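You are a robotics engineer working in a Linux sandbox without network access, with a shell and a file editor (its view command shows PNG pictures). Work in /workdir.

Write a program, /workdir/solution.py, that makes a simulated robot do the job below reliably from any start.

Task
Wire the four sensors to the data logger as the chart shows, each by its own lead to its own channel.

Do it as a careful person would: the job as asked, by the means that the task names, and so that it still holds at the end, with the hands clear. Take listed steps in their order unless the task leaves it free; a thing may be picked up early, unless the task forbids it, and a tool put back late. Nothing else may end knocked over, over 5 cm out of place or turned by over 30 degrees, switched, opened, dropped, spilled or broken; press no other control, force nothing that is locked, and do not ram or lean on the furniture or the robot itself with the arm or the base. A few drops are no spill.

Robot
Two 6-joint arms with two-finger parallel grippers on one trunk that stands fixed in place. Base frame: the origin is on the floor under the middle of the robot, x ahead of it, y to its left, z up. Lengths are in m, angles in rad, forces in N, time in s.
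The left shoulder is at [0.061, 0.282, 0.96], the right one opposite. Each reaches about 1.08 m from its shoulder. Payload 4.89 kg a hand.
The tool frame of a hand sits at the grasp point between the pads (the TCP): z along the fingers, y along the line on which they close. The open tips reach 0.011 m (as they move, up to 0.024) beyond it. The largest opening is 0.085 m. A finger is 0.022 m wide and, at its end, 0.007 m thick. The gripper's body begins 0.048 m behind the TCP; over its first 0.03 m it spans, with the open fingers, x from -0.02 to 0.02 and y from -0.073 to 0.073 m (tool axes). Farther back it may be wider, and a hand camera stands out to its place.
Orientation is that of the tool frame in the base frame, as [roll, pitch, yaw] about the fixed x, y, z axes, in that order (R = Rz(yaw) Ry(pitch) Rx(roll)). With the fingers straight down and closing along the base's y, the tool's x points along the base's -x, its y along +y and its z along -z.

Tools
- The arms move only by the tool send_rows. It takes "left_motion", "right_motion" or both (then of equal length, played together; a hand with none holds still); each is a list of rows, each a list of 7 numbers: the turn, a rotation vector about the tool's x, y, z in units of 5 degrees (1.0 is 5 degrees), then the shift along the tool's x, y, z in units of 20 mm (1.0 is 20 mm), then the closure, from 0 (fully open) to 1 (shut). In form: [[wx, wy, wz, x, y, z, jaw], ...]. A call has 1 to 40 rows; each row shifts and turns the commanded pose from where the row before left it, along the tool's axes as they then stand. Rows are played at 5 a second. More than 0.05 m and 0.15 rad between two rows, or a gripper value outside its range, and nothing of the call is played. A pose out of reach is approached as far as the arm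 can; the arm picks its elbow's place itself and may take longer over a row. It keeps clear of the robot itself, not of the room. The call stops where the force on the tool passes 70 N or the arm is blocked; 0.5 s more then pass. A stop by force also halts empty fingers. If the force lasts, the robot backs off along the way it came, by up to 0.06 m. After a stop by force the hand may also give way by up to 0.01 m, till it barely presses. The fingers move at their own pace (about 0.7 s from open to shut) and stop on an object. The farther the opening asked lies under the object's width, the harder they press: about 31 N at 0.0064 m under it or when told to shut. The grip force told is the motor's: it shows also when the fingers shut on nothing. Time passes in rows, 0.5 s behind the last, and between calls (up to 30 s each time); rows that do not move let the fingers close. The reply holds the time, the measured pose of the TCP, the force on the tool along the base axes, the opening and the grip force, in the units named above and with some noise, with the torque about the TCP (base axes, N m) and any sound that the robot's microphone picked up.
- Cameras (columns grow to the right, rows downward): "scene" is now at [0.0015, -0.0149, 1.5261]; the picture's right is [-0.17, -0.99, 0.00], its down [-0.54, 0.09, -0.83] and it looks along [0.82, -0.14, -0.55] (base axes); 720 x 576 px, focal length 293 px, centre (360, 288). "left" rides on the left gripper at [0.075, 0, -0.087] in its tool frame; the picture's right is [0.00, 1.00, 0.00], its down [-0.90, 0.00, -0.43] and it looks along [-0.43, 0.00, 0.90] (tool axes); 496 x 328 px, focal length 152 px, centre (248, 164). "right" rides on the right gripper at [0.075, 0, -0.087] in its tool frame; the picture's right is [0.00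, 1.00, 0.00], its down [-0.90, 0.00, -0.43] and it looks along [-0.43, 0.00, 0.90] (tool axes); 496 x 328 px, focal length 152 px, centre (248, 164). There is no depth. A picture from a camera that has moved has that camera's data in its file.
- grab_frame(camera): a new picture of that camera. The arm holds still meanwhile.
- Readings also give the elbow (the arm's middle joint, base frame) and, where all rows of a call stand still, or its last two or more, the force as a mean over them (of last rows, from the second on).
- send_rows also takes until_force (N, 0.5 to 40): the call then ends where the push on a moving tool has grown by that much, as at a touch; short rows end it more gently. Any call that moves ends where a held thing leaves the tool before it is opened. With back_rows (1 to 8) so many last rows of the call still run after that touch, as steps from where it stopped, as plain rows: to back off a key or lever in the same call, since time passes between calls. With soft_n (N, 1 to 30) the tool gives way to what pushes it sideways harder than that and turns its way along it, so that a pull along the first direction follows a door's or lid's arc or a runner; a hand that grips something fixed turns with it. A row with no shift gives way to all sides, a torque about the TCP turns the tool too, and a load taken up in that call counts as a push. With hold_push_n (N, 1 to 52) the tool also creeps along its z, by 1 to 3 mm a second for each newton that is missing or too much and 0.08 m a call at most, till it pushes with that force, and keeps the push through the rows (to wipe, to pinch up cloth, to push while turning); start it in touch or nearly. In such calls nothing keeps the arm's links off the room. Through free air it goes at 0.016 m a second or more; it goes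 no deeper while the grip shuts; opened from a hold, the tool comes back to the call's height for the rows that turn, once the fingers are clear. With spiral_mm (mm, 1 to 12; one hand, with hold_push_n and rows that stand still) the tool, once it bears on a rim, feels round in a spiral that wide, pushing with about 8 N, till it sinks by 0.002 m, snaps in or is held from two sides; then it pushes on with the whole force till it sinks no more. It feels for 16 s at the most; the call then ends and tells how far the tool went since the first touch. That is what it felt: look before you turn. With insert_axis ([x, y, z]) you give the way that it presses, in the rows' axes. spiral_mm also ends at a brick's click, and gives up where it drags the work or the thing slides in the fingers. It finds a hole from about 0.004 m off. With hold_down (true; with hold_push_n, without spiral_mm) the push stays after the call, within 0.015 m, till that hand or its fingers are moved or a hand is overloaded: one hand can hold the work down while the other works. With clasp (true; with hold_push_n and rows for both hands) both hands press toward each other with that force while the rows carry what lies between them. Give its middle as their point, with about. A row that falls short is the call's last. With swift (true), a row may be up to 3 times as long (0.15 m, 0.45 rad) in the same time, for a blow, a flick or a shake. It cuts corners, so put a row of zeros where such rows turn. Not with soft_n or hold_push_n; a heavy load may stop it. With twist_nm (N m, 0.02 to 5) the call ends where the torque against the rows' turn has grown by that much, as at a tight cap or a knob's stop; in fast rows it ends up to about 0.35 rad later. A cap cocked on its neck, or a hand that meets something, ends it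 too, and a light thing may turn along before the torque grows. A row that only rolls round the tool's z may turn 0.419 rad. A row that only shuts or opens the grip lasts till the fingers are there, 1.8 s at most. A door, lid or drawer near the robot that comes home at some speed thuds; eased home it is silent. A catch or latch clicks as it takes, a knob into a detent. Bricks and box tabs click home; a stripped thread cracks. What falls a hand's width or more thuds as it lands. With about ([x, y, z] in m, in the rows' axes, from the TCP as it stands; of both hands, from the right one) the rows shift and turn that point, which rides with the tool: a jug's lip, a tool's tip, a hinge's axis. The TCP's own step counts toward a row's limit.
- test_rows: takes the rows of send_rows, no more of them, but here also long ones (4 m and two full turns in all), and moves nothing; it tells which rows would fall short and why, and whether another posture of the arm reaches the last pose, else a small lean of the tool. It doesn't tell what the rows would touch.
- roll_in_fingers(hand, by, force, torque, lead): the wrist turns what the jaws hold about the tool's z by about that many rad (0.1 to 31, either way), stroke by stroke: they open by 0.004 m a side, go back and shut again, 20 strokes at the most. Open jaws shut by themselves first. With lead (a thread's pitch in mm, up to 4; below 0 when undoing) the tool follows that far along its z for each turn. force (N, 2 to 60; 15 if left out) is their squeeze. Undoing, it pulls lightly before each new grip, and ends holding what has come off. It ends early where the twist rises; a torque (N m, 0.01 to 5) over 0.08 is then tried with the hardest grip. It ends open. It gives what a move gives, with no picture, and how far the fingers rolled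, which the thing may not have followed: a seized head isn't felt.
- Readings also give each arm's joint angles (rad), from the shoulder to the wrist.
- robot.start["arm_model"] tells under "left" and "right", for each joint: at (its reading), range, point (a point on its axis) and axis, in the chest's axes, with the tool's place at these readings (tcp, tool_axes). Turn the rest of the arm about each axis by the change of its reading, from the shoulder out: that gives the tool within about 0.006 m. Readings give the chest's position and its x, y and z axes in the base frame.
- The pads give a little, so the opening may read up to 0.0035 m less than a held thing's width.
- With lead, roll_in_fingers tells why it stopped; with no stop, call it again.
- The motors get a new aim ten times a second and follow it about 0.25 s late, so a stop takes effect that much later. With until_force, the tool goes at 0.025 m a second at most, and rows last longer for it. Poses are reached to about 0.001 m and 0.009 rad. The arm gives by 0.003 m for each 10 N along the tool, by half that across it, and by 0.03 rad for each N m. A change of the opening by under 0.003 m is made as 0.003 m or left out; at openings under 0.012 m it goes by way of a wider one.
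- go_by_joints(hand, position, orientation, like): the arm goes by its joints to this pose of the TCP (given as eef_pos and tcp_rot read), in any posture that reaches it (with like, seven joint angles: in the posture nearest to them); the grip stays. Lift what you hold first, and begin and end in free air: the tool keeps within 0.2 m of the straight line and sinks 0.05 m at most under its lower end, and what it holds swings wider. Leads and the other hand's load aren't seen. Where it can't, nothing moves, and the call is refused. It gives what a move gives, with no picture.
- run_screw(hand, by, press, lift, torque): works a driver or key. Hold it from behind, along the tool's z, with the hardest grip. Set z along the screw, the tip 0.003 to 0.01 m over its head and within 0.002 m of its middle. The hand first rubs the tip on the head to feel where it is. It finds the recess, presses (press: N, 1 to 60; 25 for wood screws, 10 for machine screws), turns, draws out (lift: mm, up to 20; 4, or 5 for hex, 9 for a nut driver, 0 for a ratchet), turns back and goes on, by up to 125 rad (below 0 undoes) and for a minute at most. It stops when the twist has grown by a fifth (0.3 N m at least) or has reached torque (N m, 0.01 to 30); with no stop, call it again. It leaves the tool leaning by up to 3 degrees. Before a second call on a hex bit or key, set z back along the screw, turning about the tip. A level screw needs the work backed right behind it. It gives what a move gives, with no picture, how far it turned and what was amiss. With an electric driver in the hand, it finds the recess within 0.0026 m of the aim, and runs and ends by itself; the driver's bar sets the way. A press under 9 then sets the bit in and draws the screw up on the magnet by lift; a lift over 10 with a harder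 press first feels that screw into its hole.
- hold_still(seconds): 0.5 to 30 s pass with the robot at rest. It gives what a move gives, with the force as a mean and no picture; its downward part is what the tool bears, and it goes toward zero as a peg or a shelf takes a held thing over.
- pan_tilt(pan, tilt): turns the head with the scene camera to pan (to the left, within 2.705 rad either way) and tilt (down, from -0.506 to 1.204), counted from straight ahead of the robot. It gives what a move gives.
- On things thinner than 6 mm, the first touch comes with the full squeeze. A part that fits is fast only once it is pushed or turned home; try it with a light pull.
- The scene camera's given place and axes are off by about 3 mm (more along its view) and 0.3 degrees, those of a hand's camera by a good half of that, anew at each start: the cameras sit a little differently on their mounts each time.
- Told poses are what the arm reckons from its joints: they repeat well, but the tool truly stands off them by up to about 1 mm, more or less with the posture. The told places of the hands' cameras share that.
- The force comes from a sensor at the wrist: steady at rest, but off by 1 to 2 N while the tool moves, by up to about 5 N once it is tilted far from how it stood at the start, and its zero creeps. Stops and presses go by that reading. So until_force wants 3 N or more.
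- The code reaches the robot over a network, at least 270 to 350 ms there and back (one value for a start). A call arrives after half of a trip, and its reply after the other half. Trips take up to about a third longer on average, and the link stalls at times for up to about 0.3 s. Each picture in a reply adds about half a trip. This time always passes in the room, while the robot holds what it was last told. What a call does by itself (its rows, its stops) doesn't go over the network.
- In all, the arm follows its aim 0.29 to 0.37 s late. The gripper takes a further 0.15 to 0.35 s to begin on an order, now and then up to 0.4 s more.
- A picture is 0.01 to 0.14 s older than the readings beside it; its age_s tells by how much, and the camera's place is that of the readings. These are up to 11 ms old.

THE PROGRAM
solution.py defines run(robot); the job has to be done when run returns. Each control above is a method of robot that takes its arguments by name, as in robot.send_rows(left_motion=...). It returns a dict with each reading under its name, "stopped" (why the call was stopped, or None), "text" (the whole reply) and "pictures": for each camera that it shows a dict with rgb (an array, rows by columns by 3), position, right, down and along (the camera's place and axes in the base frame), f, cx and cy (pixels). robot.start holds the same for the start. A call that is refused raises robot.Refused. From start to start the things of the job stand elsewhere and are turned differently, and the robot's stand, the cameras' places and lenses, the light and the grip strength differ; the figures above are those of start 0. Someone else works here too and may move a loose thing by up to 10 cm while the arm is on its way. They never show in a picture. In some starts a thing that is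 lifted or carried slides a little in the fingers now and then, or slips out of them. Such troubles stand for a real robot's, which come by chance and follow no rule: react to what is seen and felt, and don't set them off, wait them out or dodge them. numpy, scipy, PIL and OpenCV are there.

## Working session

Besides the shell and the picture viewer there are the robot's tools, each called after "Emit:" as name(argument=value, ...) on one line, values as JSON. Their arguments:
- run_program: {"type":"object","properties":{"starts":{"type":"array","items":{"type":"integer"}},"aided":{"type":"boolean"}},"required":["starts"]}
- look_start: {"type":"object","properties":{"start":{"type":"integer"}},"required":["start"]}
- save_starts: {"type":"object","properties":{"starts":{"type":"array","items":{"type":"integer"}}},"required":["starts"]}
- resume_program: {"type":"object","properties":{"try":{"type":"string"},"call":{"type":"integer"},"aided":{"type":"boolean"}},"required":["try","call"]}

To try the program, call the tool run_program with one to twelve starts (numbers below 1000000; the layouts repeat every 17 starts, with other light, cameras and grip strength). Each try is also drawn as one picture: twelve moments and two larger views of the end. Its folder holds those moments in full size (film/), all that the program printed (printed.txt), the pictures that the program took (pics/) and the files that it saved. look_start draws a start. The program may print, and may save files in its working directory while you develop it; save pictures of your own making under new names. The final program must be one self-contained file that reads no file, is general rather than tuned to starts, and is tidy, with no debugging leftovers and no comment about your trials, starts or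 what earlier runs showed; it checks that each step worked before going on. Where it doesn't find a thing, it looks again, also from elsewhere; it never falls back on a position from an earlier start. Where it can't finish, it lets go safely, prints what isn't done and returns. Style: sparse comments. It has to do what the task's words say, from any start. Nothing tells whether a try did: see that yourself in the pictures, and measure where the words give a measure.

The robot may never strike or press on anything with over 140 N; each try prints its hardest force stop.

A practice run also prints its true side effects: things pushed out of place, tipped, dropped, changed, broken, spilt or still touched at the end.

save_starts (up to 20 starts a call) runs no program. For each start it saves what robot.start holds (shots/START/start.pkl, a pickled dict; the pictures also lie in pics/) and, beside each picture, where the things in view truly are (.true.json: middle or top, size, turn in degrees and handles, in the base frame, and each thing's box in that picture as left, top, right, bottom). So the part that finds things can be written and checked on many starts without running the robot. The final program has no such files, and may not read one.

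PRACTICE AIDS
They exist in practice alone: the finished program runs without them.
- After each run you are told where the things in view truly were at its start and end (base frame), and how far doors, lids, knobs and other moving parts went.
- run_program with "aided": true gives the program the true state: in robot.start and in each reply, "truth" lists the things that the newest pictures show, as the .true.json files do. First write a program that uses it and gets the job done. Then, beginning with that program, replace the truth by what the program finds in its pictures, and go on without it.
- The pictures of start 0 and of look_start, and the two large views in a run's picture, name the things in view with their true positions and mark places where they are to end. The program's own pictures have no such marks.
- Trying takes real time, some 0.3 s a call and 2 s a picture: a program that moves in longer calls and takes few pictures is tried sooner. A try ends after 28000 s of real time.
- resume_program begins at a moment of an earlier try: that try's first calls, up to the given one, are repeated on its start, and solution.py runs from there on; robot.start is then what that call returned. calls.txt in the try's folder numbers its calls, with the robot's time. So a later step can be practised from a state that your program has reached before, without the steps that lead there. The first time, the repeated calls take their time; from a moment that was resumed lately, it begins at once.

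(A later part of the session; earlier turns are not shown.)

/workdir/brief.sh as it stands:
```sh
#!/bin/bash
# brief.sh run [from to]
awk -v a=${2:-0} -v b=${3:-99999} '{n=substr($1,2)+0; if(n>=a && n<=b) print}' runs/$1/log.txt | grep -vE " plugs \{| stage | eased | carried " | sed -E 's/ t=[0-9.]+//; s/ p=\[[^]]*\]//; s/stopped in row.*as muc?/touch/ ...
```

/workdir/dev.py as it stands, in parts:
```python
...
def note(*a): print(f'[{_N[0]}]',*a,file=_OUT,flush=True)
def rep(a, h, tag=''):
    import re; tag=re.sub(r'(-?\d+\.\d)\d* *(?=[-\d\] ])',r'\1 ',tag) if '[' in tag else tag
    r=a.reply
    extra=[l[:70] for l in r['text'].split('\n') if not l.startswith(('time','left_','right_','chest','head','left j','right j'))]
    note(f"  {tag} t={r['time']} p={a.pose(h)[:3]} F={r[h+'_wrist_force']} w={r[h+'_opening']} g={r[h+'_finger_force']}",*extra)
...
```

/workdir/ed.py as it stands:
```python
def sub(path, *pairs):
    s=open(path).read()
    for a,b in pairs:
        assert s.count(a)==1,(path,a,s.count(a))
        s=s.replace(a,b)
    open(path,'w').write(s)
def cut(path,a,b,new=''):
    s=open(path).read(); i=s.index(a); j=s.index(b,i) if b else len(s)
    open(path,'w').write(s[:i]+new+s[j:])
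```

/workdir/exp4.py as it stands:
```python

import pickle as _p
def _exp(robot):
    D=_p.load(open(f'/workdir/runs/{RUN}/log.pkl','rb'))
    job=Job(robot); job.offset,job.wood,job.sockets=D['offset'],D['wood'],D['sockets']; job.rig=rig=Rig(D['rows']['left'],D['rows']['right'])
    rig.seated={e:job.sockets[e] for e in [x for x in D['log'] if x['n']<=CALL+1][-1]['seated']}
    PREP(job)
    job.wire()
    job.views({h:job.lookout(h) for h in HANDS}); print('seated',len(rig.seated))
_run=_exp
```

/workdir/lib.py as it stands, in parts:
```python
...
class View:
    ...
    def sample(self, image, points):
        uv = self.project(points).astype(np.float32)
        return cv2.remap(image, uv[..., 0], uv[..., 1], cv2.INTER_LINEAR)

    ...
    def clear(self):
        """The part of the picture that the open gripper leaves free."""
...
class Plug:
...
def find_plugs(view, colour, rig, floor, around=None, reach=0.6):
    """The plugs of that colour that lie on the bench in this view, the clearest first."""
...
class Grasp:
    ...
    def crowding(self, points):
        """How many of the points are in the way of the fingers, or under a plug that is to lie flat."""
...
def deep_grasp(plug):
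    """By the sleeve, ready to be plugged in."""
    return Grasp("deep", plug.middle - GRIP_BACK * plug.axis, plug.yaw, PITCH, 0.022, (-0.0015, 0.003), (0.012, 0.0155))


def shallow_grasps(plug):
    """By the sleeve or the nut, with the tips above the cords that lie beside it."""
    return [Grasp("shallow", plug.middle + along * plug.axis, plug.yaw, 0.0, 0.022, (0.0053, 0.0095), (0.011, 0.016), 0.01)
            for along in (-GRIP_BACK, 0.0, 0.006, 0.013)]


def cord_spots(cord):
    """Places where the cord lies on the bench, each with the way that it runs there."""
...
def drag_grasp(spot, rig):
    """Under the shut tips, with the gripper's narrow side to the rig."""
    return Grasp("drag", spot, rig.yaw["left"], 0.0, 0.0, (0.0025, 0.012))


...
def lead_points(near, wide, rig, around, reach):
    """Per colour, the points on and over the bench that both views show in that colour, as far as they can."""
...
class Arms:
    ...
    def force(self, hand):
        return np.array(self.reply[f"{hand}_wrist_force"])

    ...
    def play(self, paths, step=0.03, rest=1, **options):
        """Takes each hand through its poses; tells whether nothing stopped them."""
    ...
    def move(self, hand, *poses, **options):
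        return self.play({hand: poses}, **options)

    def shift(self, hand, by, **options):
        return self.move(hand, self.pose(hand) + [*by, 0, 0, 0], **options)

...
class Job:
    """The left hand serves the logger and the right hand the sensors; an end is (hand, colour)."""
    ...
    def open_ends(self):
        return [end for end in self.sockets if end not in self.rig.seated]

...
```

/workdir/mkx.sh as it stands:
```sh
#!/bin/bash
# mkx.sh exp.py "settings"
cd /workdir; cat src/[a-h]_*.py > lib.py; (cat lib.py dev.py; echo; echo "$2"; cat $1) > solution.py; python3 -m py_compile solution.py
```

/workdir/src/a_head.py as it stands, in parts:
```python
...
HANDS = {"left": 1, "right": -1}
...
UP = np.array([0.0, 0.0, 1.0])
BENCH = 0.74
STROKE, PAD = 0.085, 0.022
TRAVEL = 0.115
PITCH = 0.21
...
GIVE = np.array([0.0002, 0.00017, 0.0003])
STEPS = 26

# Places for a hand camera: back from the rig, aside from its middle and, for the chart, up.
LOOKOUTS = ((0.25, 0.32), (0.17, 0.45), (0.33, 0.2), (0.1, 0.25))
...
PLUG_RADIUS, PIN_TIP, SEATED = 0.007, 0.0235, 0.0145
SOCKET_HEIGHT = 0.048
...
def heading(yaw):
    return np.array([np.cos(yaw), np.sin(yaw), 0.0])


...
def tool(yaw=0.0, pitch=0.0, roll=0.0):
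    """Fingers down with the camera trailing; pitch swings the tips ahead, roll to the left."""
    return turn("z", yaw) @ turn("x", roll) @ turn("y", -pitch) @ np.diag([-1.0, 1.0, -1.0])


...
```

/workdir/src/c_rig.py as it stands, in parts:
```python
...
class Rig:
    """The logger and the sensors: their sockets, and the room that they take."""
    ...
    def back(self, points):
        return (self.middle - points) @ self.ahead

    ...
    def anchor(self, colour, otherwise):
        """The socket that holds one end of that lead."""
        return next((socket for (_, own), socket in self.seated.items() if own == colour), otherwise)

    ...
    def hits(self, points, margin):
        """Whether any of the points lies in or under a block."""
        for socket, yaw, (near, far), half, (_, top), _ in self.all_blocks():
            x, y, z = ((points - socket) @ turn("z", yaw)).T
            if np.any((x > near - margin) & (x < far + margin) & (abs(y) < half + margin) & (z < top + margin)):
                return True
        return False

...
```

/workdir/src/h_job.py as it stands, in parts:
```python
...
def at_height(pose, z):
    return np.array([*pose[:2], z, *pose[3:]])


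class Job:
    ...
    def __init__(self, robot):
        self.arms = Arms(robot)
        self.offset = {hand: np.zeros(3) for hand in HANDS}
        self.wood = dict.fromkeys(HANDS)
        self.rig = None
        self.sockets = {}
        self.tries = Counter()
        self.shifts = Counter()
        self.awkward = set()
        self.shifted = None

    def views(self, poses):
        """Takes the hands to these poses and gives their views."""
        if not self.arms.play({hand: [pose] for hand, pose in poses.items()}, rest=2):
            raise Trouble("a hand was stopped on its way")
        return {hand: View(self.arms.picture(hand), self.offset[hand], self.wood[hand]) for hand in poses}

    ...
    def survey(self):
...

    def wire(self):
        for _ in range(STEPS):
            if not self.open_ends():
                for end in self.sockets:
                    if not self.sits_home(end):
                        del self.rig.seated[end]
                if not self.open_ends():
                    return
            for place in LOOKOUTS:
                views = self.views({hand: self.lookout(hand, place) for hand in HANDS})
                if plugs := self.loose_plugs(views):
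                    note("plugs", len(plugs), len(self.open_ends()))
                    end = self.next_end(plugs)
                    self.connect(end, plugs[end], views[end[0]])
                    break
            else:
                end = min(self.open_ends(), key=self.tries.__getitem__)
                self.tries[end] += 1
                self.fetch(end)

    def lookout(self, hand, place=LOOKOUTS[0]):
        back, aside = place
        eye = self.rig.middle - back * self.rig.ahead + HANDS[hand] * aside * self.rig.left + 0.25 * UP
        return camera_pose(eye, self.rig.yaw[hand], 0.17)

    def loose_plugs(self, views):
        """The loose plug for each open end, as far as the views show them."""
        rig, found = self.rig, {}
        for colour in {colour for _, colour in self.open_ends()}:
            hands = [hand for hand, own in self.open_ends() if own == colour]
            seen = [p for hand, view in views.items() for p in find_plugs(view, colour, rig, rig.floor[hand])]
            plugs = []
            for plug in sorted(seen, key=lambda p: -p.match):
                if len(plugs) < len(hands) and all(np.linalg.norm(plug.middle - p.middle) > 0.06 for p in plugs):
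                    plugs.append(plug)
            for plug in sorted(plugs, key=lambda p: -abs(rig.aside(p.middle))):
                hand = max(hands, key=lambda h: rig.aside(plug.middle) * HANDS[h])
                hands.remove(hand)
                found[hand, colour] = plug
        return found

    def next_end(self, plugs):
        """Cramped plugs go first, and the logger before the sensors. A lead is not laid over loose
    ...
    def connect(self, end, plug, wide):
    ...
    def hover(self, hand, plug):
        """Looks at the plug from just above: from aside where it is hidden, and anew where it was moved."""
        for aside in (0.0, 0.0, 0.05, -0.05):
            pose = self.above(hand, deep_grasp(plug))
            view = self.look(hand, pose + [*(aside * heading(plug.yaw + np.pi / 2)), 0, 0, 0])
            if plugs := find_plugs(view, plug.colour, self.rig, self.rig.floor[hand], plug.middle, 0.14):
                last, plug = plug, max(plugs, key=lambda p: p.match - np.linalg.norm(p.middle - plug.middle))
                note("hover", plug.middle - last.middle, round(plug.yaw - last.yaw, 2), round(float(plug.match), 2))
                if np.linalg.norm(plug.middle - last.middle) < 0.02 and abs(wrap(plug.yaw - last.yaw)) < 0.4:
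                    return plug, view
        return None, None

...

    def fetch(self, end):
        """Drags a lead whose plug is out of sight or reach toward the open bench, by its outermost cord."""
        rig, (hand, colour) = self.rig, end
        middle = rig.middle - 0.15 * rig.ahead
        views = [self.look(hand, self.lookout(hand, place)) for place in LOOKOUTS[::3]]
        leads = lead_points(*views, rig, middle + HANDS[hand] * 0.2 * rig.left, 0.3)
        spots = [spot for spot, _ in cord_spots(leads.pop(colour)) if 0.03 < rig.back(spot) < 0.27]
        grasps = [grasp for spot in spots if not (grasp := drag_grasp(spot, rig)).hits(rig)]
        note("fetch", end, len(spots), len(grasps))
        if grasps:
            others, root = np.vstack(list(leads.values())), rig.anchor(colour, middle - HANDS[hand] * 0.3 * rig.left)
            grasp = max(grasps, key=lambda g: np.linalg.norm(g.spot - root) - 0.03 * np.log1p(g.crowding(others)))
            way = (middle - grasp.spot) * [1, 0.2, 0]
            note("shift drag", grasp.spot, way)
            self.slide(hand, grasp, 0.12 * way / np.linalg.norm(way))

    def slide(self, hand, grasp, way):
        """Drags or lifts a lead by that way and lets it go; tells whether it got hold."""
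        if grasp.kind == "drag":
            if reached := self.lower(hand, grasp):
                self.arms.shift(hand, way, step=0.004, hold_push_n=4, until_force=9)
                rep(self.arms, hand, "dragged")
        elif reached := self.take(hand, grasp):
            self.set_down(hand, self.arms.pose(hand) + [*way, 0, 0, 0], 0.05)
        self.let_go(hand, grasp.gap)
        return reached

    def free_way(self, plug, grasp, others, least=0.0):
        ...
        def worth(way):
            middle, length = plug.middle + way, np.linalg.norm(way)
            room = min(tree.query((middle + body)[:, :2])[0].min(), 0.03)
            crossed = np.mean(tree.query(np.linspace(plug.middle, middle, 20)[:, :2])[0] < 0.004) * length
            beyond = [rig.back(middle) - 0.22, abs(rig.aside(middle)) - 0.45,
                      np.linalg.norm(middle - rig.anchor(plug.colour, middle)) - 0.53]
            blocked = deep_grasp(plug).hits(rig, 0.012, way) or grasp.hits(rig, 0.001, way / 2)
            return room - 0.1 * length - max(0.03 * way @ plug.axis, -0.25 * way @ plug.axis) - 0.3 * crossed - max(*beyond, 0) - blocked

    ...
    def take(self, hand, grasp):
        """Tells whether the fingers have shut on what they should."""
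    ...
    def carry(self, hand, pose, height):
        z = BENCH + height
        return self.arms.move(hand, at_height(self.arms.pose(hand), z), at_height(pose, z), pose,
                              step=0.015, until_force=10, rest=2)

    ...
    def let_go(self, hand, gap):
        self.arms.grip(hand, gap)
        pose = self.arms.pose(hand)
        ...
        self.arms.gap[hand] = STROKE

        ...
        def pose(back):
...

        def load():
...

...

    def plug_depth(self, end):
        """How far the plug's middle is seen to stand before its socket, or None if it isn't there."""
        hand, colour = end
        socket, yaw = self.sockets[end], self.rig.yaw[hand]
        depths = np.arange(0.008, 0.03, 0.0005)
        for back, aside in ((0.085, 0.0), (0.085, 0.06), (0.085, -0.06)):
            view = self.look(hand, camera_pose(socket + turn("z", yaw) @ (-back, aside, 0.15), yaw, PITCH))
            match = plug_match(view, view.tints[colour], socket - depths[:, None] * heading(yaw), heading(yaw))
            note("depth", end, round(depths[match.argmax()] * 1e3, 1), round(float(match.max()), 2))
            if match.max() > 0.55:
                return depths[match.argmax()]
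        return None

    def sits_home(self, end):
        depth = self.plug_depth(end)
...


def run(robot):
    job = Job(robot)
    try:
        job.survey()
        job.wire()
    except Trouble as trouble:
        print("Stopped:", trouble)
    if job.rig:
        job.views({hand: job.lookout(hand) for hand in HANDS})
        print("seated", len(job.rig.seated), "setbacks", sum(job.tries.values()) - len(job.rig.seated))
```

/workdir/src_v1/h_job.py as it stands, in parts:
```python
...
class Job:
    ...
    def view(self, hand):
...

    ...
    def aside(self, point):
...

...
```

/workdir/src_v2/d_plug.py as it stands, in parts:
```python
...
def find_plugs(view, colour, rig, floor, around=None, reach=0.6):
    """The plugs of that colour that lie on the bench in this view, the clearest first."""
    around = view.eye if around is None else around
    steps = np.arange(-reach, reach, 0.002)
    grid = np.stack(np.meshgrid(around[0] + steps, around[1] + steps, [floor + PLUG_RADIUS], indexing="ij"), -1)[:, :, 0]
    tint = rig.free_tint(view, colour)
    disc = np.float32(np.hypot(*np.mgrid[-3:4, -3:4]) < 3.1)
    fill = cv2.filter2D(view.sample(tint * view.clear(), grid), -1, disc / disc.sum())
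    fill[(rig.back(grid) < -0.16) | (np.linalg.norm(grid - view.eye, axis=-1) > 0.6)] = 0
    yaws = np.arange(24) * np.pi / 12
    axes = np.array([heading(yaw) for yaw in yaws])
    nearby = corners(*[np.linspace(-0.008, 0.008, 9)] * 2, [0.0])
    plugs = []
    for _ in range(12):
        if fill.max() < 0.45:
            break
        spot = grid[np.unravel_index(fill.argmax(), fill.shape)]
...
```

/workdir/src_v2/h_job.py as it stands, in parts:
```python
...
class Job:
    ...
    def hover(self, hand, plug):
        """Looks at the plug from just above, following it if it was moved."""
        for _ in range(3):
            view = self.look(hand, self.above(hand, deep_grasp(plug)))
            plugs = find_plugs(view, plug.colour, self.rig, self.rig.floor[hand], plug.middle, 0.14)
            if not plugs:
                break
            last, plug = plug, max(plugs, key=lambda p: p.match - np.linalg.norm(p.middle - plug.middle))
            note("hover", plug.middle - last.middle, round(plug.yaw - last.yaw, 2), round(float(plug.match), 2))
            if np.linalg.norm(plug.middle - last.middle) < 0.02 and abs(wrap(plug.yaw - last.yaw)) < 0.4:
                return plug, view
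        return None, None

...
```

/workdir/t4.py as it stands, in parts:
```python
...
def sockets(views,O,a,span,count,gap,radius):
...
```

View /workdir/v/a.png

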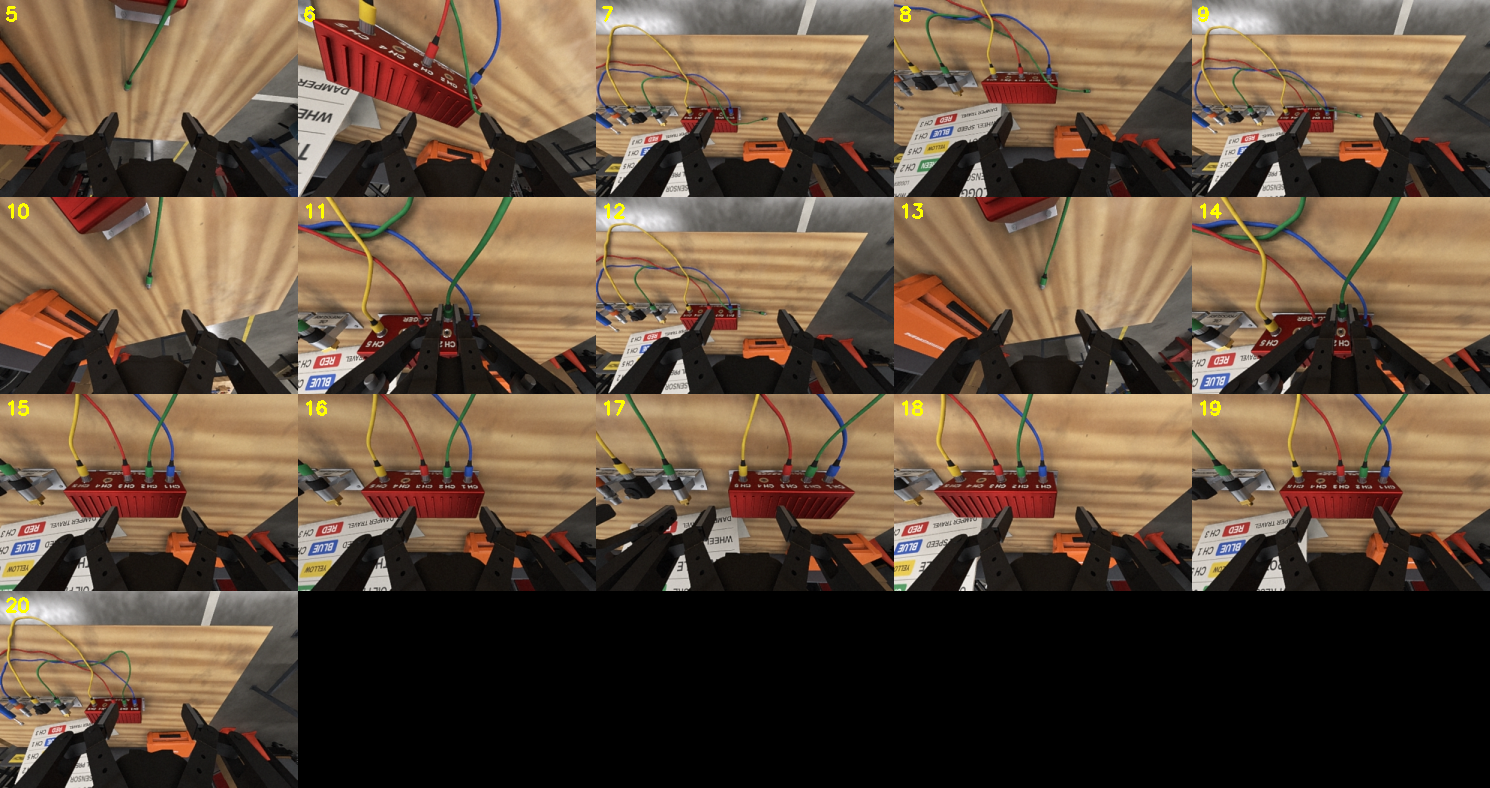

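```bash
cd /workdir; python3 - <<'E'
from ed import *
sub('src/h_job.py',('beyond = [rig.back(middle) - 0.22, abs(rig.aside(middle)) - 0.45,','beyond = [abs(rig.back(middle) - 0.14) - 0.08, abs(rig.aside(middle)) - 0.45,'))
E
cat > prep1.py <<'E'
RUN='018_start21'; CALL=201; STEPS=7
def PREP(j):
    (end,plug),=j.loose_plugs(j.views({h:j.lookout(h) for h in HANDS})).items(); hand=end[0]
    plug,_=j.hover(hand,plug); g=shallow_grasps(plug)[0]; assert j.take(hand,g)
    to=j.rig.middle-0.39*j.rig.ahead+HANDS[hand]*0.2*j.rig.left
    p=j.arms.pose(hand); p[:2]=to[:2]; p[2]+=0.005; p[3]=HANDS[hand]*2.5
    j.carry(hand,p,0.05); j.let_go(hand,0.03)
E
./mkx.sh exp4.py "$(cat prep1.py)"; sed -n 200,203p runs/018_start21/calls.txt
```

```text
200 486.2 s send_rows
201 486.6 s grab_frame
202 487.1 s grab_frame
203 491.9 s send_rows
```

Emit:
resume_program(try="018_start21", call=201, aided=true)

```text
start 21: the program ran to its end; ended at 707 s after 132 calls; force stops 0; side effects: none; picture: runs/020_start21/film.png
truly, at the start (base frame, m): green lead middle [0.743, 0.039, 0.743]; green plug middle [0.761, 0.356, 0.747], turned -2.0 degrees; green plug middle [0.644, -0.248, 0.747], turned 156.0 degrees; yellow lead middle [0.702, -0.056, 0.744]; yellow plug middle [0.697, 0.264, 0.747], turned -171.0 degrees; yellow plug middle [0.715, -0.375, 0.747], turned -2.0 degrees; blue lead middle [0.803, 0.075, 0.743]; blue plug middle [0.828, 0.395, 0.747], turned -4.0 degrees; blue plug middle [0.778, -0.245, 0.747], turned 172.0 degrees; red lead middle [0.637, 0.007, 0.743]; red plug middle [0.651, 0.327, 0.747], turned 0.0 degrees; red plug middle [0.627, -0.314, 0.747], turned -176.0 degrees
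truly, at the end (base frame, m): green lead middle [0.685, 0.086, 0.758]; green plug middle [0.836, 0.194, 0.788], turned -32.0 degrees; green plug middle [0.836, -0.055, 0.788], turned -90.0 degrees; yellow lead middle [0.68, -0.018, 0.764]; yellow plug middle [0.835, 0.077, 0.787], turned 98.0 degrees; yellow plug middle [0.834, -0.137, 0.788], turned 87.0 degrees; blue lead middle [0.72, 0.012, 0.758]; blue plug middle [0.836, 0.233, 0.788], turned -56.0 degrees; blue plug middle [0.835, -0.219, 0.788], turned -88.0 degrees; red lead middle [0.625, 0.087, 0.646]; red plug middle [0.835, 0.154, 0.787], turned 25.0 degrees; red plug middle [0.569, 0.068, 0.364], turned -175.0 degrees
seated 7
```

```bash
cd /workdir; grep -vE "push|touch \[|eased|stage|depth" runs/020_start21/log.txt | cut -c1-120 | head -50; python3 - <<'E'
import cv2,glob,numpy as np
fs=sorted(glob.glob('/workdir/runs/020_start21/pics/*right.png'),key=lambda f:int(f.split('/')[-1].split('_')[0]))
print(len(fs)); ims=[cv2.imread(f) for f in fs]
ims=[cv2.putText(cv2.resize(im,None,fx=0.75,fy=0.75,interpolation=cv2.INTER_AREA),str(k),(5,20),0,0.6,(0,255,255),2) for k,im in enumerate(ims)][3:15]
while len(ims)%4: ims.append(ims[0]*0)
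cv2.imwrite('/workdir/v/a.png',np.vstack([np.hstack(ims[k:k+4]) for k in range(0,len(ims),4)]))
E
```

```text
[5] hover [ 0.0008 -0.0004  0.    ] 0.0 0.99
[8]   down 0.0058 t=505.2 p=[ 0.6163 -0.332   0.7693] F=[-0.3, 0.3, 0.0] w=0.0222 g=0.0
[9]   grip t=507.9 p=[ 0.6163 -0.332   0.7694] F=[-0.2, 0.3, 0.0] w=0.0137 g=17.2
[28] fetch ('right', 'red') 0 0
[44] fetch ('right', 'red') 0 0
[60] fetch ('right', 'red') 0 0
[76] fetch ('right', 'red') 0 0
[85] plugs 1 1
[85] == connect ('right', 'red') 4 [0.5647 0.0265 0.7462] -2.63
[86]   !! right hand out of reach, approached as far as the arm can: row 23 (row 23: joint 6 at its end (1 is at the sho
[88]   !! right hand out of reach, approached as far as the arm can: row 1 (row 1: joint 6 at its end (1 is at the shoul
[92]   !! right hand out of reach, approached as far as the arm can: row 1 (row 1: joint 6 at its end (1 is at the shoul
[97] fetch ('right', 'red') 0 0
[113] fetch ('right', 'red') 0 0
[129] fetch ('right', 'red') 0 0
48
```

View /workdir/v/a.png

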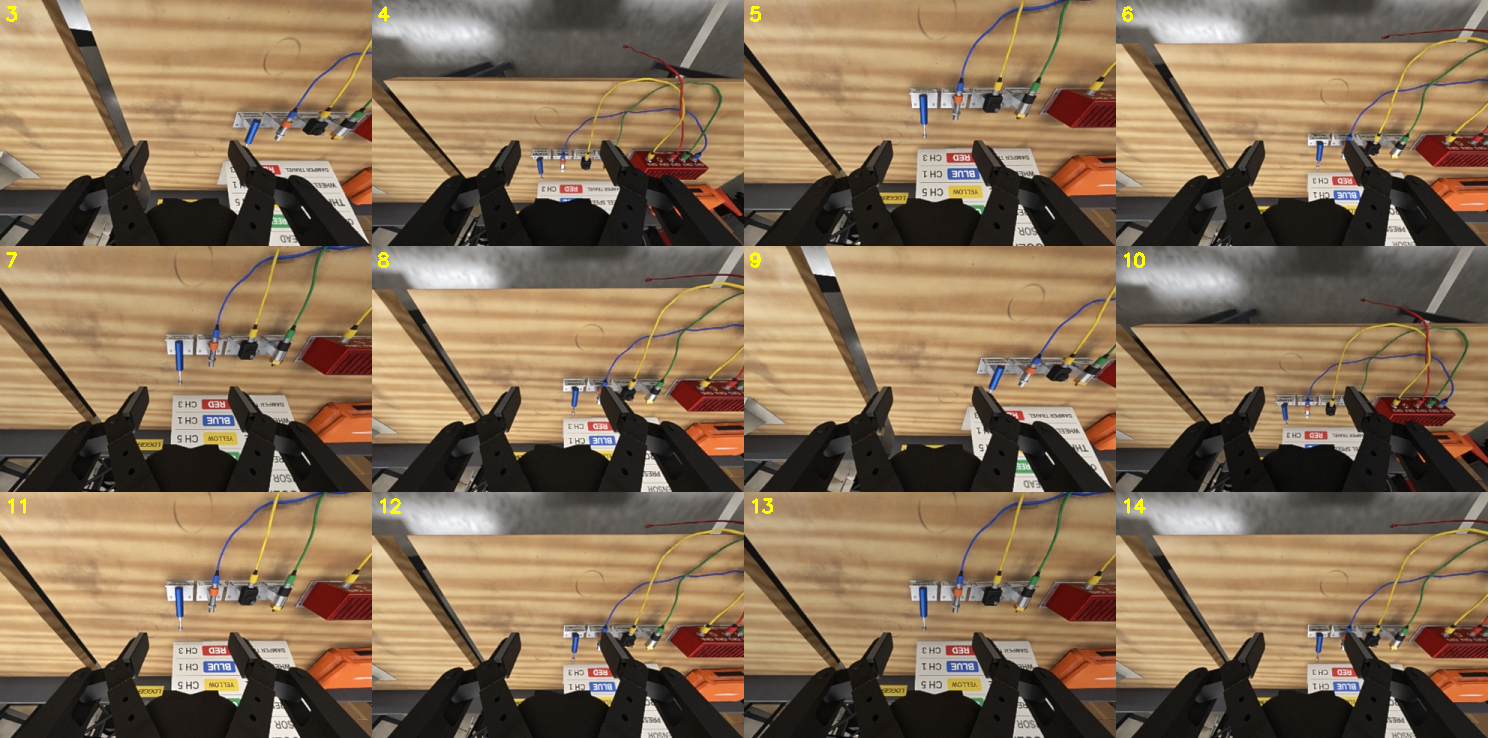

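```bash
cd /workdir; python3 - <<'E'
from ed import *
cut('src/h_job.py','    def fetch(self','    def slide(self','''    def fetch(self, end):
        """Drags a lead whose plug is out of sight or reach across the open bench, by its outermost cord."""
        rig, (own, colour) = self.rig, end
        middle = rig.middle - BENCH_DEPTH / 2 * rig.ahead
        leads = lead_points(*self.look_out().values(), rig, middle, 0.5)
        spots = [spot for spot, _ in cord_spots(leads.pop(colour)) if 0.03 < rig.back(spot) < BENCH_DEPTH - 0.025]
        grasps = [grasp for spot in spots if not (grasp := drag_grasp(spot, rig)).hits(rig)]
        note("fetch", end, len(spots), len(grasps))
        if not grasps:
            return
        others, root = np.vstack(list(leads.values())), rig.anchor(colour, middle - HANDS[own] * 0.3 * rig.left)
        grasp = max(grasps, key=lambda g: np.linalg.norm(g.spot - root) - 0.02 * np.log1p(g.crowding(others)))
        hand = max(HANDS, key=lambda h: rig.aside(grasp.spot) * HANDS[h])
        back = rig.back(grasp.spot)
        note("shift drag", hand, grasp.spot, back)
        self.slide(hand, grasp, (back - (0.1 if back > 0.17 else 0.25)) * rig.ahead)

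''')
sub('src/h_job.py',('views = self.views({hand: self.lookout(hand, place) for hand in HANDS})','views = self.look_out(place)'),
('''    def loose_plugs(self''','''    def look_out(self, place=LOOKOUTS[0]):
        return self.views({hand: self.lookout(hand, place) for hand in HANDS})

    def loose_plugs(self'''))
sub('src/a_head.py',('BENCH = 0.74\n','BENCH, BENCH_DEPTH = 0.74, 0.29\n'))
sub('src/d_plug.py',('fill[(rig.back(grid) < -0.16) | (np','back = rig.back(grid)\n    fill[(back < -0.16) | (back > BENCH_DEPTH + 0.01) | (np'))
E
./mkx.sh exp4.py "$(cat prep1.py | sed s/STEPS=7/STEPS=9/)"; python3 - <<'E'
from sq import *
# check the bench's front edge against the rig over the layouts
out=[]
for run in sorted(glob.glob('runs/01[78]_*')):
    run=run[5:]; D=load(run); rig=Rig(D['rows']['left'],D['rows']['right'])
    e=[e for e in D['log'] if 'wire' in e['tags'][:3] and e['hand']=='left'][0]; v=view(run,D,e)
    b=np.arange(0.2,0.36,0.002); P=(rig.middle*[1,1,0]+[0,0,BENCH]-b[:,None,None]*rig.ahead+np.linspace(0.25,0.4,20)[:,None]*rig.left)
    c=np.median(v.sample(v.rgb,P),axis=1); w=c[:,0]/c[:,2]
    out.append(round(float(b[np.argmax(w<1.25)]),3))
print(out)
E
```

```text
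[0.254, 0.252, 0.254, 0.2, 0.288, 0.254, 0.254, 0.254, 0.254, 0.252, 0.256, 0.254, 0.282, 0.254, 0.254, 0.2, 0.254, 0.256]<stdin>:8: RuntimeWarning: invalid value encountered in divide
```

Emit:
resume_program(try="018_start21", call=201, aided=true)

```text
start 21: the program ran to its end; ended at 921 s after 214 calls; force stops 0; side effects: none; picture: runs/021_start21/film.png
truly, at the start (base frame, m): green lead middle [0.743, 0.039, 0.743]; green plug middle [0.761, 0.356, 0.747], turned -2.0 degrees; green plug middle [0.644, -0.248, 0.747], turned 156.0 degrees; yellow lead middle [0.702, -0.056, 0.744]; yellow plug middle [0.697, 0.264, 0.747], turned -171.0 degrees; yellow plug middle [0.715, -0.375, 0.747], turned -2.0 degrees; blue lead middle [0.803, 0.075, 0.743]; blue plug middle [0.828, 0.395, 0.747], turned -4.0 degrees; blue plug middle [0.778, -0.245, 0.747], turned 172.0 degrees; red lead middle [0.637, 0.007, 0.743]; red plug middle [0.651, 0.327, 0.747], turned 0.0 degrees; red plug middle [0.627, -0.314, 0.747], turned -176.0 degrees
truly, at the end (base frame, m): green lead middle [0.685, 0.077, 0.757]; green plug middle [0.836, 0.194, 0.788], turned -24.0 degrees; green plug middle [0.836, -0.056, 0.788], turned -91.0 degrees; yellow lead middle [0.687, -0.018, 0.763]; yellow plug middle [0.835, 0.077, 0.788], turned 94.0 degrees; yellow plug middle [0.834, -0.138, 0.788], turned 83.0 degrees; blue lead middle [0.722, 0.007, 0.757]; blue plug middle [0.836, 0.233, 0.788], turned -50.0 degrees; blue plug middle [0.835, -0.219, 0.788], turned -101.0 degrees; red lead middle [0.63, 0.087, 0.656]; red plug middle [0.835, 0.154, 0.787], turned 20.0 degrees; red plug middle [0.577, 0.065, 0.38], turned 159.0 degrees
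seated 7
```

```bash
cd /workdir; grep -vE "push|touch \[|eased|stage|depth" runs/021_start21/log.txt | cut -c1-110 | sed -n 4,24p
```

```text
[21] plugs 1 1
[21] == connect ('right', 'red') 0 [0.5645 0.029  0.7462] -2.68
[22]   !! right hand out of reach, approached as far as the arm can: row 23 (row 23: joint 6 at its end (1 is 
[24]   !! right hand out of reach, approached as far as the arm can: row 1 (row 1: joint 6 at its end (1 is at
[26]   !! right hand out of reach, approached as far as the arm can: row 1 (row 1: joint 6 at its end (1 is at
[28]   !! right hand out of reach, approached as far as the arm can: row 1 (row 1: joint 6 at its end (1 is at
[32] fetch ('right', 'red') 4 4
[32] shift drag left [0.6062 0.0751 0.743 ] 0.24368885989647127
[35]   down 0.0088 t=568.5 p=[0.6065 0.0751 0.7723] F=[0.9, -0.2, 1.6] w=0.0 g=29.3 stopped in row 9 (left han
[36]   dragged t=576.9 p=[0.7494 0.0758 0.7717] F=[-3.4, -0.6, 2.7] w=0.0 g=29.1
[53] fetch ('right', 'red') 7 7
[53] shift drag right [ 0.5877 -0.1671  0.743 ] 0.2626967296761495
[56]   down 0.0023 t=614.1 p=[ 0.5876 -0.1672  0.7658] F=[0.2, 0.0, 0.2] w=0.0 g=27.4
[57]   dragged t=615.8 p=[ 0.5956 -0.167   0.7641] F=[-0.3, 0.3, 0.0] w=0.0 g=27.4 stopped in row 4 (right han
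[74] fetch ('right', 'red') 7 7
[74] shift drag right [ 0.5872 -0.1661  0.743 ] 0.2632662029436797
[77]   down 0.0026 t=653.3 p=[ 0.5877 -0.1665  0.7661] F=[-0.5, 0.6, 0.5] w=0.0 g=29.4
[78]   dragged t=655.0 p=[ 0.5969 -0.1663  0.764 ] F=[0.3, 0.4, 0.7] w=0.0 g=29.8 stopped in row 4 (right hand
[95] fetch ('right', 'red') 9 9
[95] shift drag right [ 0.5873 -0.1649  0.743 ] 0.26311729361655056
[98]   down 0.0021 t=692.3 p=[ 0.5871 -0.1644  0.7656] F=[0.1, 0.3, 0.3] w=0.0 g=26.8
```

```bash
cd /workdir; python3 - <<'E'
from ed import *
sub('src/a_head.py',('0.74, 0.29\n','0.74, 0.25\n'))
sub('src/h_job.py',('< BENCH_DEPTH - 0.025]','< BENCH_DEPTH - 0.005]'),('(0.1 if back > 0.17 else 0.25)','(0.08 if back > 0.15 else 0.22)'))
E
./mkx.sh exp4.py "$(cat prep1.py | sed s/STEPS=7/STEPS=8/)"
```

```text
(no output)
```

Emit:
resume_program(try="018_start21", call=201, aided=true)

```text
start 21: the program ran to its end; ended at 904 s after 191 calls; force stops 0; side effects: none; picture: runs/022_start21/film.png
truly, at the start (base frame, m): green lead middle [0.743, 0.039, 0.743]; green plug middle [0.761, 0.356, 0.747], turned -2.0 degrees; green plug middle [0.644, -0.248, 0.747], turned 156.0 degrees; yellow lead middle [0.702, -0.056, 0.744]; yellow plug middle [0.697, 0.264, 0.747], turned -171.0 degrees; yellow plug middle [0.715, -0.375, 0.747], turned -2.0 degrees; blue lead middle [0.803, 0.075, 0.743]; blue plug middle [0.828, 0.395, 0.747], turned -4.0 degrees; blue plug middle [0.778, -0.245, 0.747], turned 172.0 degrees; red lead middle [0.637, 0.007, 0.743]; red plug middle [0.651, 0.327, 0.747], turned 0.0 degrees; red plug middle [0.627, -0.314, 0.747], turned -176.0 degrees
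truly, at the end (base frame, m): green lead middle [0.689, 0.073, 0.757]; green plug middle [0.836, 0.194, 0.788], turned -16.0 degrees; green plug middle [0.836, -0.056, 0.788], turned -90.0 degrees; yellow lead middle [0.695, -0.01, 0.765]; yellow plug middle [0.835, 0.078, 0.788], turned 92.0 degrees; yellow plug middle [0.834, -0.138, 0.787], turned 82.0 degrees; blue lead middle [0.721, 0.008, 0.757]; blue plug middle [0.836, 0.233, 0.788], turned -43.0 degrees; blue plug middle [0.835, -0.219, 0.787], turned -109.0 degrees; red lead middle [0.629, 0.088, 0.657]; red plug middle [0.835, 0.155, 0.787], turned 18.0 degrees; red plug middle [0.572, 0.069, 0.381], turned 153.0 degrees
seated 7
```

```bash
cd /workdir; grep -vE "push|touch \[|eased|stage|depth|out of reach" runs/022_start21/log.txt | cut -c1-100 | sed -n 4,32p;  python3 - <<'E'
import cv2,glob,numpy as np,pickle
D=pickle.load(open('/workdir/runs/022_start21/log.pkl','rb'))
fs=sorted((f for f in glob.glob('/workdir/runs/022_start21/pics/[0-9]*.png') if '/000_' not in f),key=lambda f:int(f.split('/')[-1].split('_')[0]))
L=[(e,f) for e,f in zip(D['log'],fs[-len(D['log']):]) if 'fetch' in e['tags'] and e['hand']=='left']
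ims=[cv2.putText(cv2.imread(f)[:220,:370].copy(),str(e['n']),(5,20),0,0.6,(0,255,255),2) for e,f in L][:8]
while len(ims)%4: ims.append(ims[0]*0)
cv2.imwrite('/workdir/v/a.png',np.vstack([np.hstack(ims[k:k+4]) for k in range(0,len(ims),4)]))
E
```

```text
[27] fetch ('right', 'red') 2 2
[27] shift drag left [0.6069 0.0736 0.743 ] 0.24307912256571332
[30]   down 0.0093 t=557.5 p=[0.6076 0.0738 0.7728] F=[0.2, -0.8, 1.3] w=0.0 g=26.9 stopped in row 9
[32]   dragged t=567.9 p=[0.7704 0.0738 0.7713] F=[-4.1, -1.4, 3.0] w=0.0 g=26.5
[49] fetch ('right', 'red') 2 2
[49] shift drag left [0.61   0.0718 0.743 ] 0.239940281725179
[52]   down 0.0093 t=604.2 p=[0.6105 0.0714 0.7728] F=[0.7, -1.3, 1.0] w=0.0 g=30.1 stopped in row 1
[54]   dragged t=614.4 p=[0.7701 0.0721 0.7725] F=[-3.1, -1.4, 3.7] w=0.0 g=29.9
[71] fetch ('right', 'red') 3 3
[71] shift drag left [0.6098 0.0721 0.743 ] 0.24016500181121075
[74]   down 0.0090 t=650.5 p=[0.6105 0.0723 0.7725] F=[-0.1, -0.9, 1.5] w=0.0 g=29.8 stopped in row 
[76]   dragged t=660.9 p=[0.7688 0.0725 0.7721] F=[-3.3, -0.3, 3.9] w=0.0 g=29.9
[93] fetch ('right', 'red') 4 4
[93] shift drag left [0.605  0.0741 0.743 ] 0.2449817242854029
[96]   down 0.0087 t=697.1 p=[0.6054 0.0742 0.7722] F=[1.7, -1.1, 1.1] w=0.0 g=28.7 stopped in row 1
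[98]   dragged t=707.8 p=[0.7676 0.0742 0.7721] F=[-4.4, -2.1, 3.1] w=0.0 g=28.2
[115] fetch ('right', 'red') 4 4
[115] shift drag left [0.6074 0.0735 0.743 ] 0.24256075450484513
[118]   down 0.0087 t=743.8 p=[0.608  0.0734 0.7722] F=[-0.8, -1.4, 1.4] w=0.0 g=28.4 stopped in row
[120]   dragged t=754.3 p=[0.7714 0.0741 0.7722] F=[-3.9, -1.1, 3.3] w=0.0 g=28.3
[137] fetch ('right', 'red') 4 4
[137] shift drag left [0.6071 0.0737 0.743 ] 0.2428566019895562
[140]   down 0.0087 t=790.6 p=[0.6076 0.0741 0.7722] F=[-0.6, -1.1, 0.7] w=0.0 g=29.8 stopped in row
[142]   dragged t=801.0 p=[0.7707 0.0741 0.7719] F=[-4.4, -1.0, 3.6] w=0.0 g=29.8
[159] fetch ('right', 'red') 3 3
[159] shift drag left [0.6096 0.0719 0.743 ] 0.24031943714773765
[162]   down 0.0087 t=837.5 p=[0.6096 0.0724 0.7722] F=[-0.2, -0.8, 1.4] w=0.0 g=20.2 stopped in row
[164]   dragged t=848.0 p=[0.7691 0.0723 0.7716] F=[-3.2, -1.6, 3.3] w=0.0 g=20.3
[181] fetch ('right', 'red') 4 4
```

View /workdir/v/a.png

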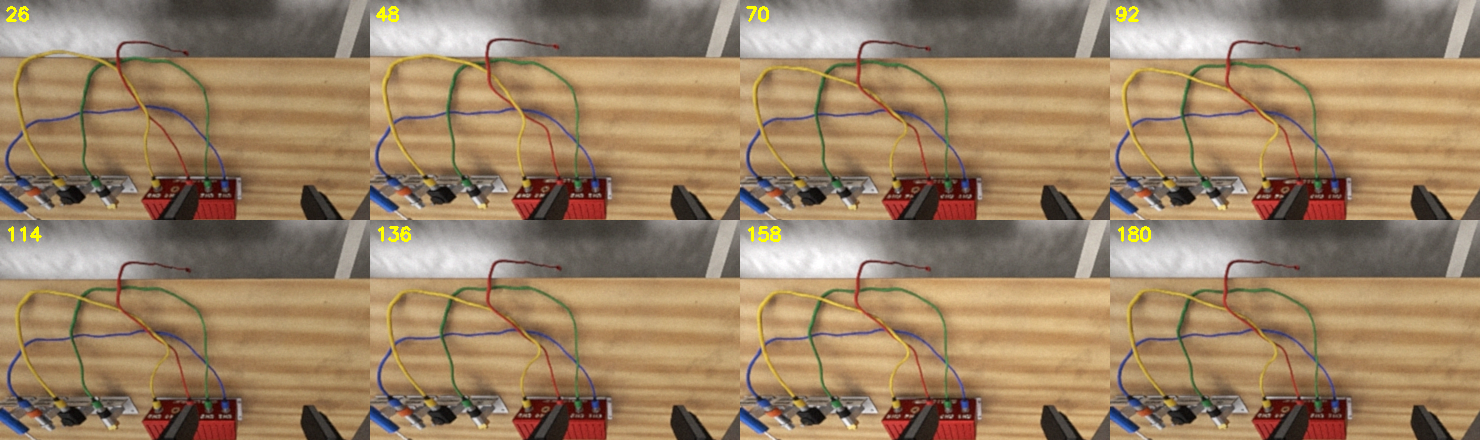

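```bash
cd /workdir; cat > t19.py <<'E'
from sq import *
from multiprocessing import Pool
def one(run):
    run=run[5:]
    try: D=load(run)
    except Exception: return ''
    rig=Rig(D['rows']['left'],D['rows']['right']); job=Job.__new__(Job); job.rig=rig; job.sockets=D['sockets']
    L=[e for e in D['log'] if 'wire' in e['tags'][:4] and 'views' in e['tags'] and 'look' not in e['tags']]
    hist={}; miss=[]
    for a,b in zip(L,L[1:]):
        if not(a['hand']=='left' and b['hand']=='right' and b['n']==a['n']+1): continue
        rig.seated={x:D['sockets'][x] for x in a['seated']}
        P=job.loose_plugs({'left':view(run,D,a),'right':view(run,D,b)})
        for end,p in P.items(): hist.setdefault(end,[]).append((round(rig.back(p.middle)*1e3),a['n']))
        miss+=[f"{e[0][0]}{e[1][0]}@{a['n']}" for e in job.open_ends() if e not in P]
    return run+' '+' '.join(f"{e[0][0]}{e[1][0]} {h[0][0]}->{max(h)[0]}@{max(h)[1]}" for e,h in hist.items() if max(h)[0]>195 and max(h)[0]>h[0][0]+3)+(' MISS '+' '.join(miss[:6]) if miss else '')
if __name__=='__main__':
    runs=sorted(sum((glob.glob('runs/'+a) for a in sys.argv[1:]),[]))
    with Pool(4) as p:
        for r in p.map(one,runs):
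            if len(r.split())>1: print(r)
E
nproc; time OMP_NUM_THREADS=1 python3 t19.py '01[23678]_*'
```

```text
2
012_start6 lr 174->200@52
012_start7  MISS lr@269 lr@307 lr@310
012_start8 rr 222->228@235
013_start16 lr 212->222@51
016_start10 ry 161->226@174
016_start16 lr 211->221@75 rg 222->226@150
016_start7  MISS lr@193 lr@216
017_start17 rr 176->201@243
017_start20  MISS lg@221 lg@246 lg@269 lg@283 lg@308 lg@322
017_start23 lr 173->198@78
018_start21 rr 224->234@176
018_start27 ry 162->202@160
018_start33 lr 212->221@43
real	4m13.522s
user	7m22.937s
sys	0m42.068s
```

```bash
cd /workdir; python3 - <<'E'
from ed import *
cut('src/h_job.py','    def wire(self)','    def lookout','''    def wire(self):
        """Goes on until a last look shows every plug home, or the tries for the open ends are used up."""
        while ends := [end for end in self.open_ends() if self.tries[end] < TRIES]:
            self.work_on(ends)
            if not self.open_ends():
                self.rig.seated = {end: socket for end, socket in self.sockets.items() if self.sits_home(end)}

    def work_on(self, ends):
        for place in LOOKOUTS:
            views = self.look_out(place)
            if plugs := {end: plug for end, plug in self.loose_plugs(views).items() if end in ends}:
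                note("plugs", len(plugs), len(self.open_ends()))
                end = self.next_end(plugs)
                self.tries[end] += 1
                return self.connect(end, plugs[end], views[end[0]])
        end = min(ends, key=self.tries.__getitem__)
        self.tries[end] += 2
        depth = self.plug_depth(end)
        return self.fetch(end) if depth is None else self.press_home(end, depth)

    def retire(self):
        """Lets go of whatever is still held and lifts both hands clear."""
        for hand in HANDS:
            if self.arms.gap[hand] < STROKE:
                self.arms.move(hand, at_height(self.arms.pose(hand), BENCH + 0.027), until_force=4)
                self.let_go(hand, PAD)
        self.arms.play({hand: [self.lookout(hand)] for hand in HANDS})

''')
sub('src/h_job.py',('''        self.shifted = None
        self.tries[end] += 1
''','''        self.shifted = None
'''),
('''            if plugs := find_plugs(view, plug.colour, self.rig, self.rig.floor[hand], plug.middle, 0.14):
                last, plug = plug, max(plugs, key=lambda p: p.match - np.linalg.norm(p.middle - plug.middle))
''','''            plugs = find_plugs(view, plug.colour, self.rig, self.rig.floor[hand], plug.middle, 0.14)
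            scores = [p.match - np.linalg.norm(p.middle - plug.middle) for p in plugs]
            if max(scores, default=0) > 0.6:
                last, plug = plug, plugs[np.argmax(scores)]
'''),
('abs(rig.back(middle) - 0.14) - 0.08,','0.06 - rig.back(middle), rig.back(middle) + 0.05 - BENCH_DEPTH,'),
('(0.08 if back > 0.15 else 0.22)','(0.08 if back > 0.14 else 0.2)'),
('''    def plug_depth(self''','''    def press_home(self, end, depth):
        """Presses on a plug that sticks in its socket without being known to have snapped."""
        arms, (hand, colour) = self.arms, end
        yaw = self.rig.yaw[hand]
        height = SOCKET_HEIGHT - PLUG_RADIUS + 0.0015
        grasp = deep_grasp(Plug(colour, self.sockets[end] - depth * heading(yaw), yaw))
        pressed = self.take(hand, replace(grasp, heights=(height, height + 0.003)))
        if pressed:
            idle = arms.force(hand)
            arms.shift(hand, 0.014 * heading(yaw), step=0.001, until_force=25)
            rep(arms, hand, "pressed")
            arms.shift(hand, (arms.force(hand) - idle) * GIVE, step=0.003, rest=2)
            rep(arms, hand, "eased")
        self.let_go(hand, grasp.gap)
        if pressed and self.sits_home(end):
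            self.rig.seated[end] = self.sockets[end]

    def plug_depth(self'''))
cut('src/h_job.py','def run(robot)',None,'''def run(robot):
    job = Job(robot)
    try:
        job.survey()
        job.wire()
    except (Trouble, robot.Refused) as trouble:
        print("Stopped:", trouble)
    if not job.sockets:
        print("Not done: no lead is plugged in.")
        return
    job.retire()
    for hand, colour in job.open_ends():
        print(f"Not done: the {colour} lead isn't plugged into {'the logger' if hand == 'left' else 'its sensor'}.")
    if not job.open_ends():
        print("All four sensors are wired.")
''')
sub('src/a_head.py',('STEPS = 26\n','TRIES = 12\n'))
E
cat > prep2.py <<'E'
RUN='018_start21'; CALL=201
def PREP(j):
    # leave the last plug half in, and forget a seated one
    (end,plug),=j.loose_plugs(j.look_out()).items(); hand=end[0]; a=j.arms
    plug,_=j.hover(hand,plug); g=deep_grasp(plug); assert j.take(hand,g)
    t=a.pose(hand); held=tool(*t[3:]).T@(plug.middle-t[:3])*[1,0,1]; yaw=j.rig.yaw[hand]
    pose=lambda b:np.array([*(j.sockets[end]-b*heading(yaw)-tool(yaw,PITCH)@held),yaw,PITCH,0])
    j.carry(hand,pose(0.05),TRAVEL); a.move(hand,pose(0.049),pose(PIN_TIP+0.004),until_force=4,rest=2)
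    a.move(hand,pose(PIN_TIP+0.003),pose(SEATED-0.003),step=0.0015,until_force=3.5,rest=2); rep(a,hand,'touch')
    a.shift(hand,0.0015*heading(yaw),rest=2); rep(a,hand,'half')
    j.let_go(hand,g.gap)
    del j.rig.seated['left','green']
E
./mkx.sh exp4.py "$(cat prep2.py)"
```

```text
(no output)
```

Emit:
resume_program(try="018_start21", call=201, aided=true)

```text
start 21: the program ran to its end; ended at 980 s after 225 calls; force stops 0; side effects: none; picture: runs/023_start21/film.png
truly, at the start (base frame, m): green lead middle [0.743, 0.039, 0.743]; green plug middle [0.761, 0.356, 0.747], turned -2.0 degrees; green plug middle [0.644, -0.248, 0.747], turned 156.0 degrees; yellow lead middle [0.702, -0.056, 0.744]; yellow plug middle [0.697, 0.264, 0.747], turned -171.0 degrees; yellow plug middle [0.715, -0.375, 0.747], turned -2.0 degrees; blue lead middle [0.803, 0.075, 0.743]; blue plug middle [0.828, 0.395, 0.747], turned -4.0 degrees; blue plug middle [0.778, -0.245, 0.747], turned 172.0 degrees; red lead middle [0.637, 0.007, 0.743]; red plug middle [0.651, 0.327, 0.747], turned 0.0 degrees; red plug middle [0.627, -0.314, 0.747], turned -176.0 degrees
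truly, at the end (base frame, m): green lead middle [0.686, 0.088, 0.754]; green plug middle [0.835, 0.194, 0.787], turned -19.0 degrees; green plug middle [0.836, -0.055, 0.788], turned -93.0 degrees; yellow lead middle [0.68, -0.048, 0.76]; yellow plug middle [0.835, 0.077, 0.787], turned 100.0 degrees; yellow plug middle [0.834, -0.138, 0.788], turned 83.0 degrees; blue lead middle [0.728, 0.016, 0.755]; blue plug middle [0.835, 0.233, 0.787], turned -10.0 degrees; blue plug middle [0.835, -0.219, 0.787], turned -107.0 degrees; red lead middle [0.717, -0.073, 0.764]; red plug middle [0.835, 0.154, 0.787], turned 20.0 degrees; red plug middle [0.836, -0.301, 0.788], turned -91.0 degrees
seated 7
```

```bash
cd /workdir; ./brief.sh 023_start21 | cut -c1-130 | head -40; grep eased runs/023_start21/log.txt | cut -c1-120
```

```text
[5] hover [0.0007 0.0004 0. ] -0.0 0.96
[8] down 0.0006 F=[-0.5,0.3,0.7] w=0.0222 touch
[10] grip F=[-0.4,0.3,0.7] w=0.014
[13] touch F=[1.6,0.4,-1.0] w=0.014 touch
[14] half F=[-3.6,0.5,-1.2] w=0.014
[19] plugs 2 2
[19] == connect left green 1 [0.87 0.1809 0.746 ] -0.06
[21] hover [-0.0191 0.0162 0. ] 0.03 0.66
[23] hover [ 0.0056 -0.004 0. ] -0.01 0.67
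[23] deep True 0 False
[23] shift drag 12 [-0.0989 0.0079 -0.003 ] [-0.0707 0.0707 0. ]
[26] down 0.0135 F=[1.5,-1.4,1.6] w=0.0 touchh
[31] plugs 2 2
[31] == connect right red 1 [ 0.8623 -0.2907 0.7462] -0.04
[33] hover [-0.018 -0.0122 0. ] -0.02 0.67
[35] hover [0.0048 0.0041 0. ] 0.06 0.66
[35] deep True 0 False
[35] shift pinch 0 [-0.1336 0.0663 -0.0032] [-0.06 0. 0. ]
[38] down 0.0004 F=[-0.6,0.3,0.4] w=0.014 touch
[40] grip F=[-0.4,-0.1,0.2] w=0.0031
[47] plugs 2 2
[47] == connect right red 2 [ 0.7616 -0.3232 0.7462] -0.63
[49] hover [ 0.0009 -0.0004 0. ] 0.02 0.98
[49] deep False 0 False
[52] down 0.0004 F=[0.1,-0.1,1.2] w=0.0215 touch
[54] grip F=[0.2,0.1,0.5] w=0.014
[56] truth - held [ 0.4 -0. 1.2] 90 -89.0
[58] touch [-6.2 -0.6 -0.1 -0.6 -1.9 ] F=[0.2,0.3,-0.2] w=0.0137 touch
[59] push [-6.1 -0.6 0.0 -0.6 -6.9 ] F=[-6.3,-0.4,1.8] w=0.0137
[60] push [-4.7 -0.5 0.1 -0.6 -8.9 ] F=[-8.8,-0.2,2.5] w=0.0137
[61] push [ -2.2 -0.5 0.0 -0.6 -10.9 ] F=[-9.5,-0.1,1.8] w=0.0137
[62] push [ -0.3 -0.4 0.2 -2.7 -12.9 ] F=[-11.7,-0.6,0.3] w=0.0137 heard: snap
[67] depth right red 14.0 1.0
[70] plugs 1 1
[70] == connect left green 2 [0.8695 0.1815 0.746 ] -0.02
[72] hover [-0.0187 0.0164 0. ] 0.01 0.67
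[74] hover [ 0.0047 -0.0053 0. ] -0.02 0.64
[74] deep True 0 False
[74] shift pinch 11 [-0.1086 0.007 -0.003 ] [-0.0707 0.0707 0. ]
[77] down 0.0054 F=[0.4,-0.8,1.5] w=0.014 touch
[63]   eased [-0.4 -0.4 0.1 -0.6 -8.9 ] t=638.7 p=[ 0.8254 -0.3014  0.8079] F=[-3.7, -0.4, -1.6] w=0.0137 g=36.7
```

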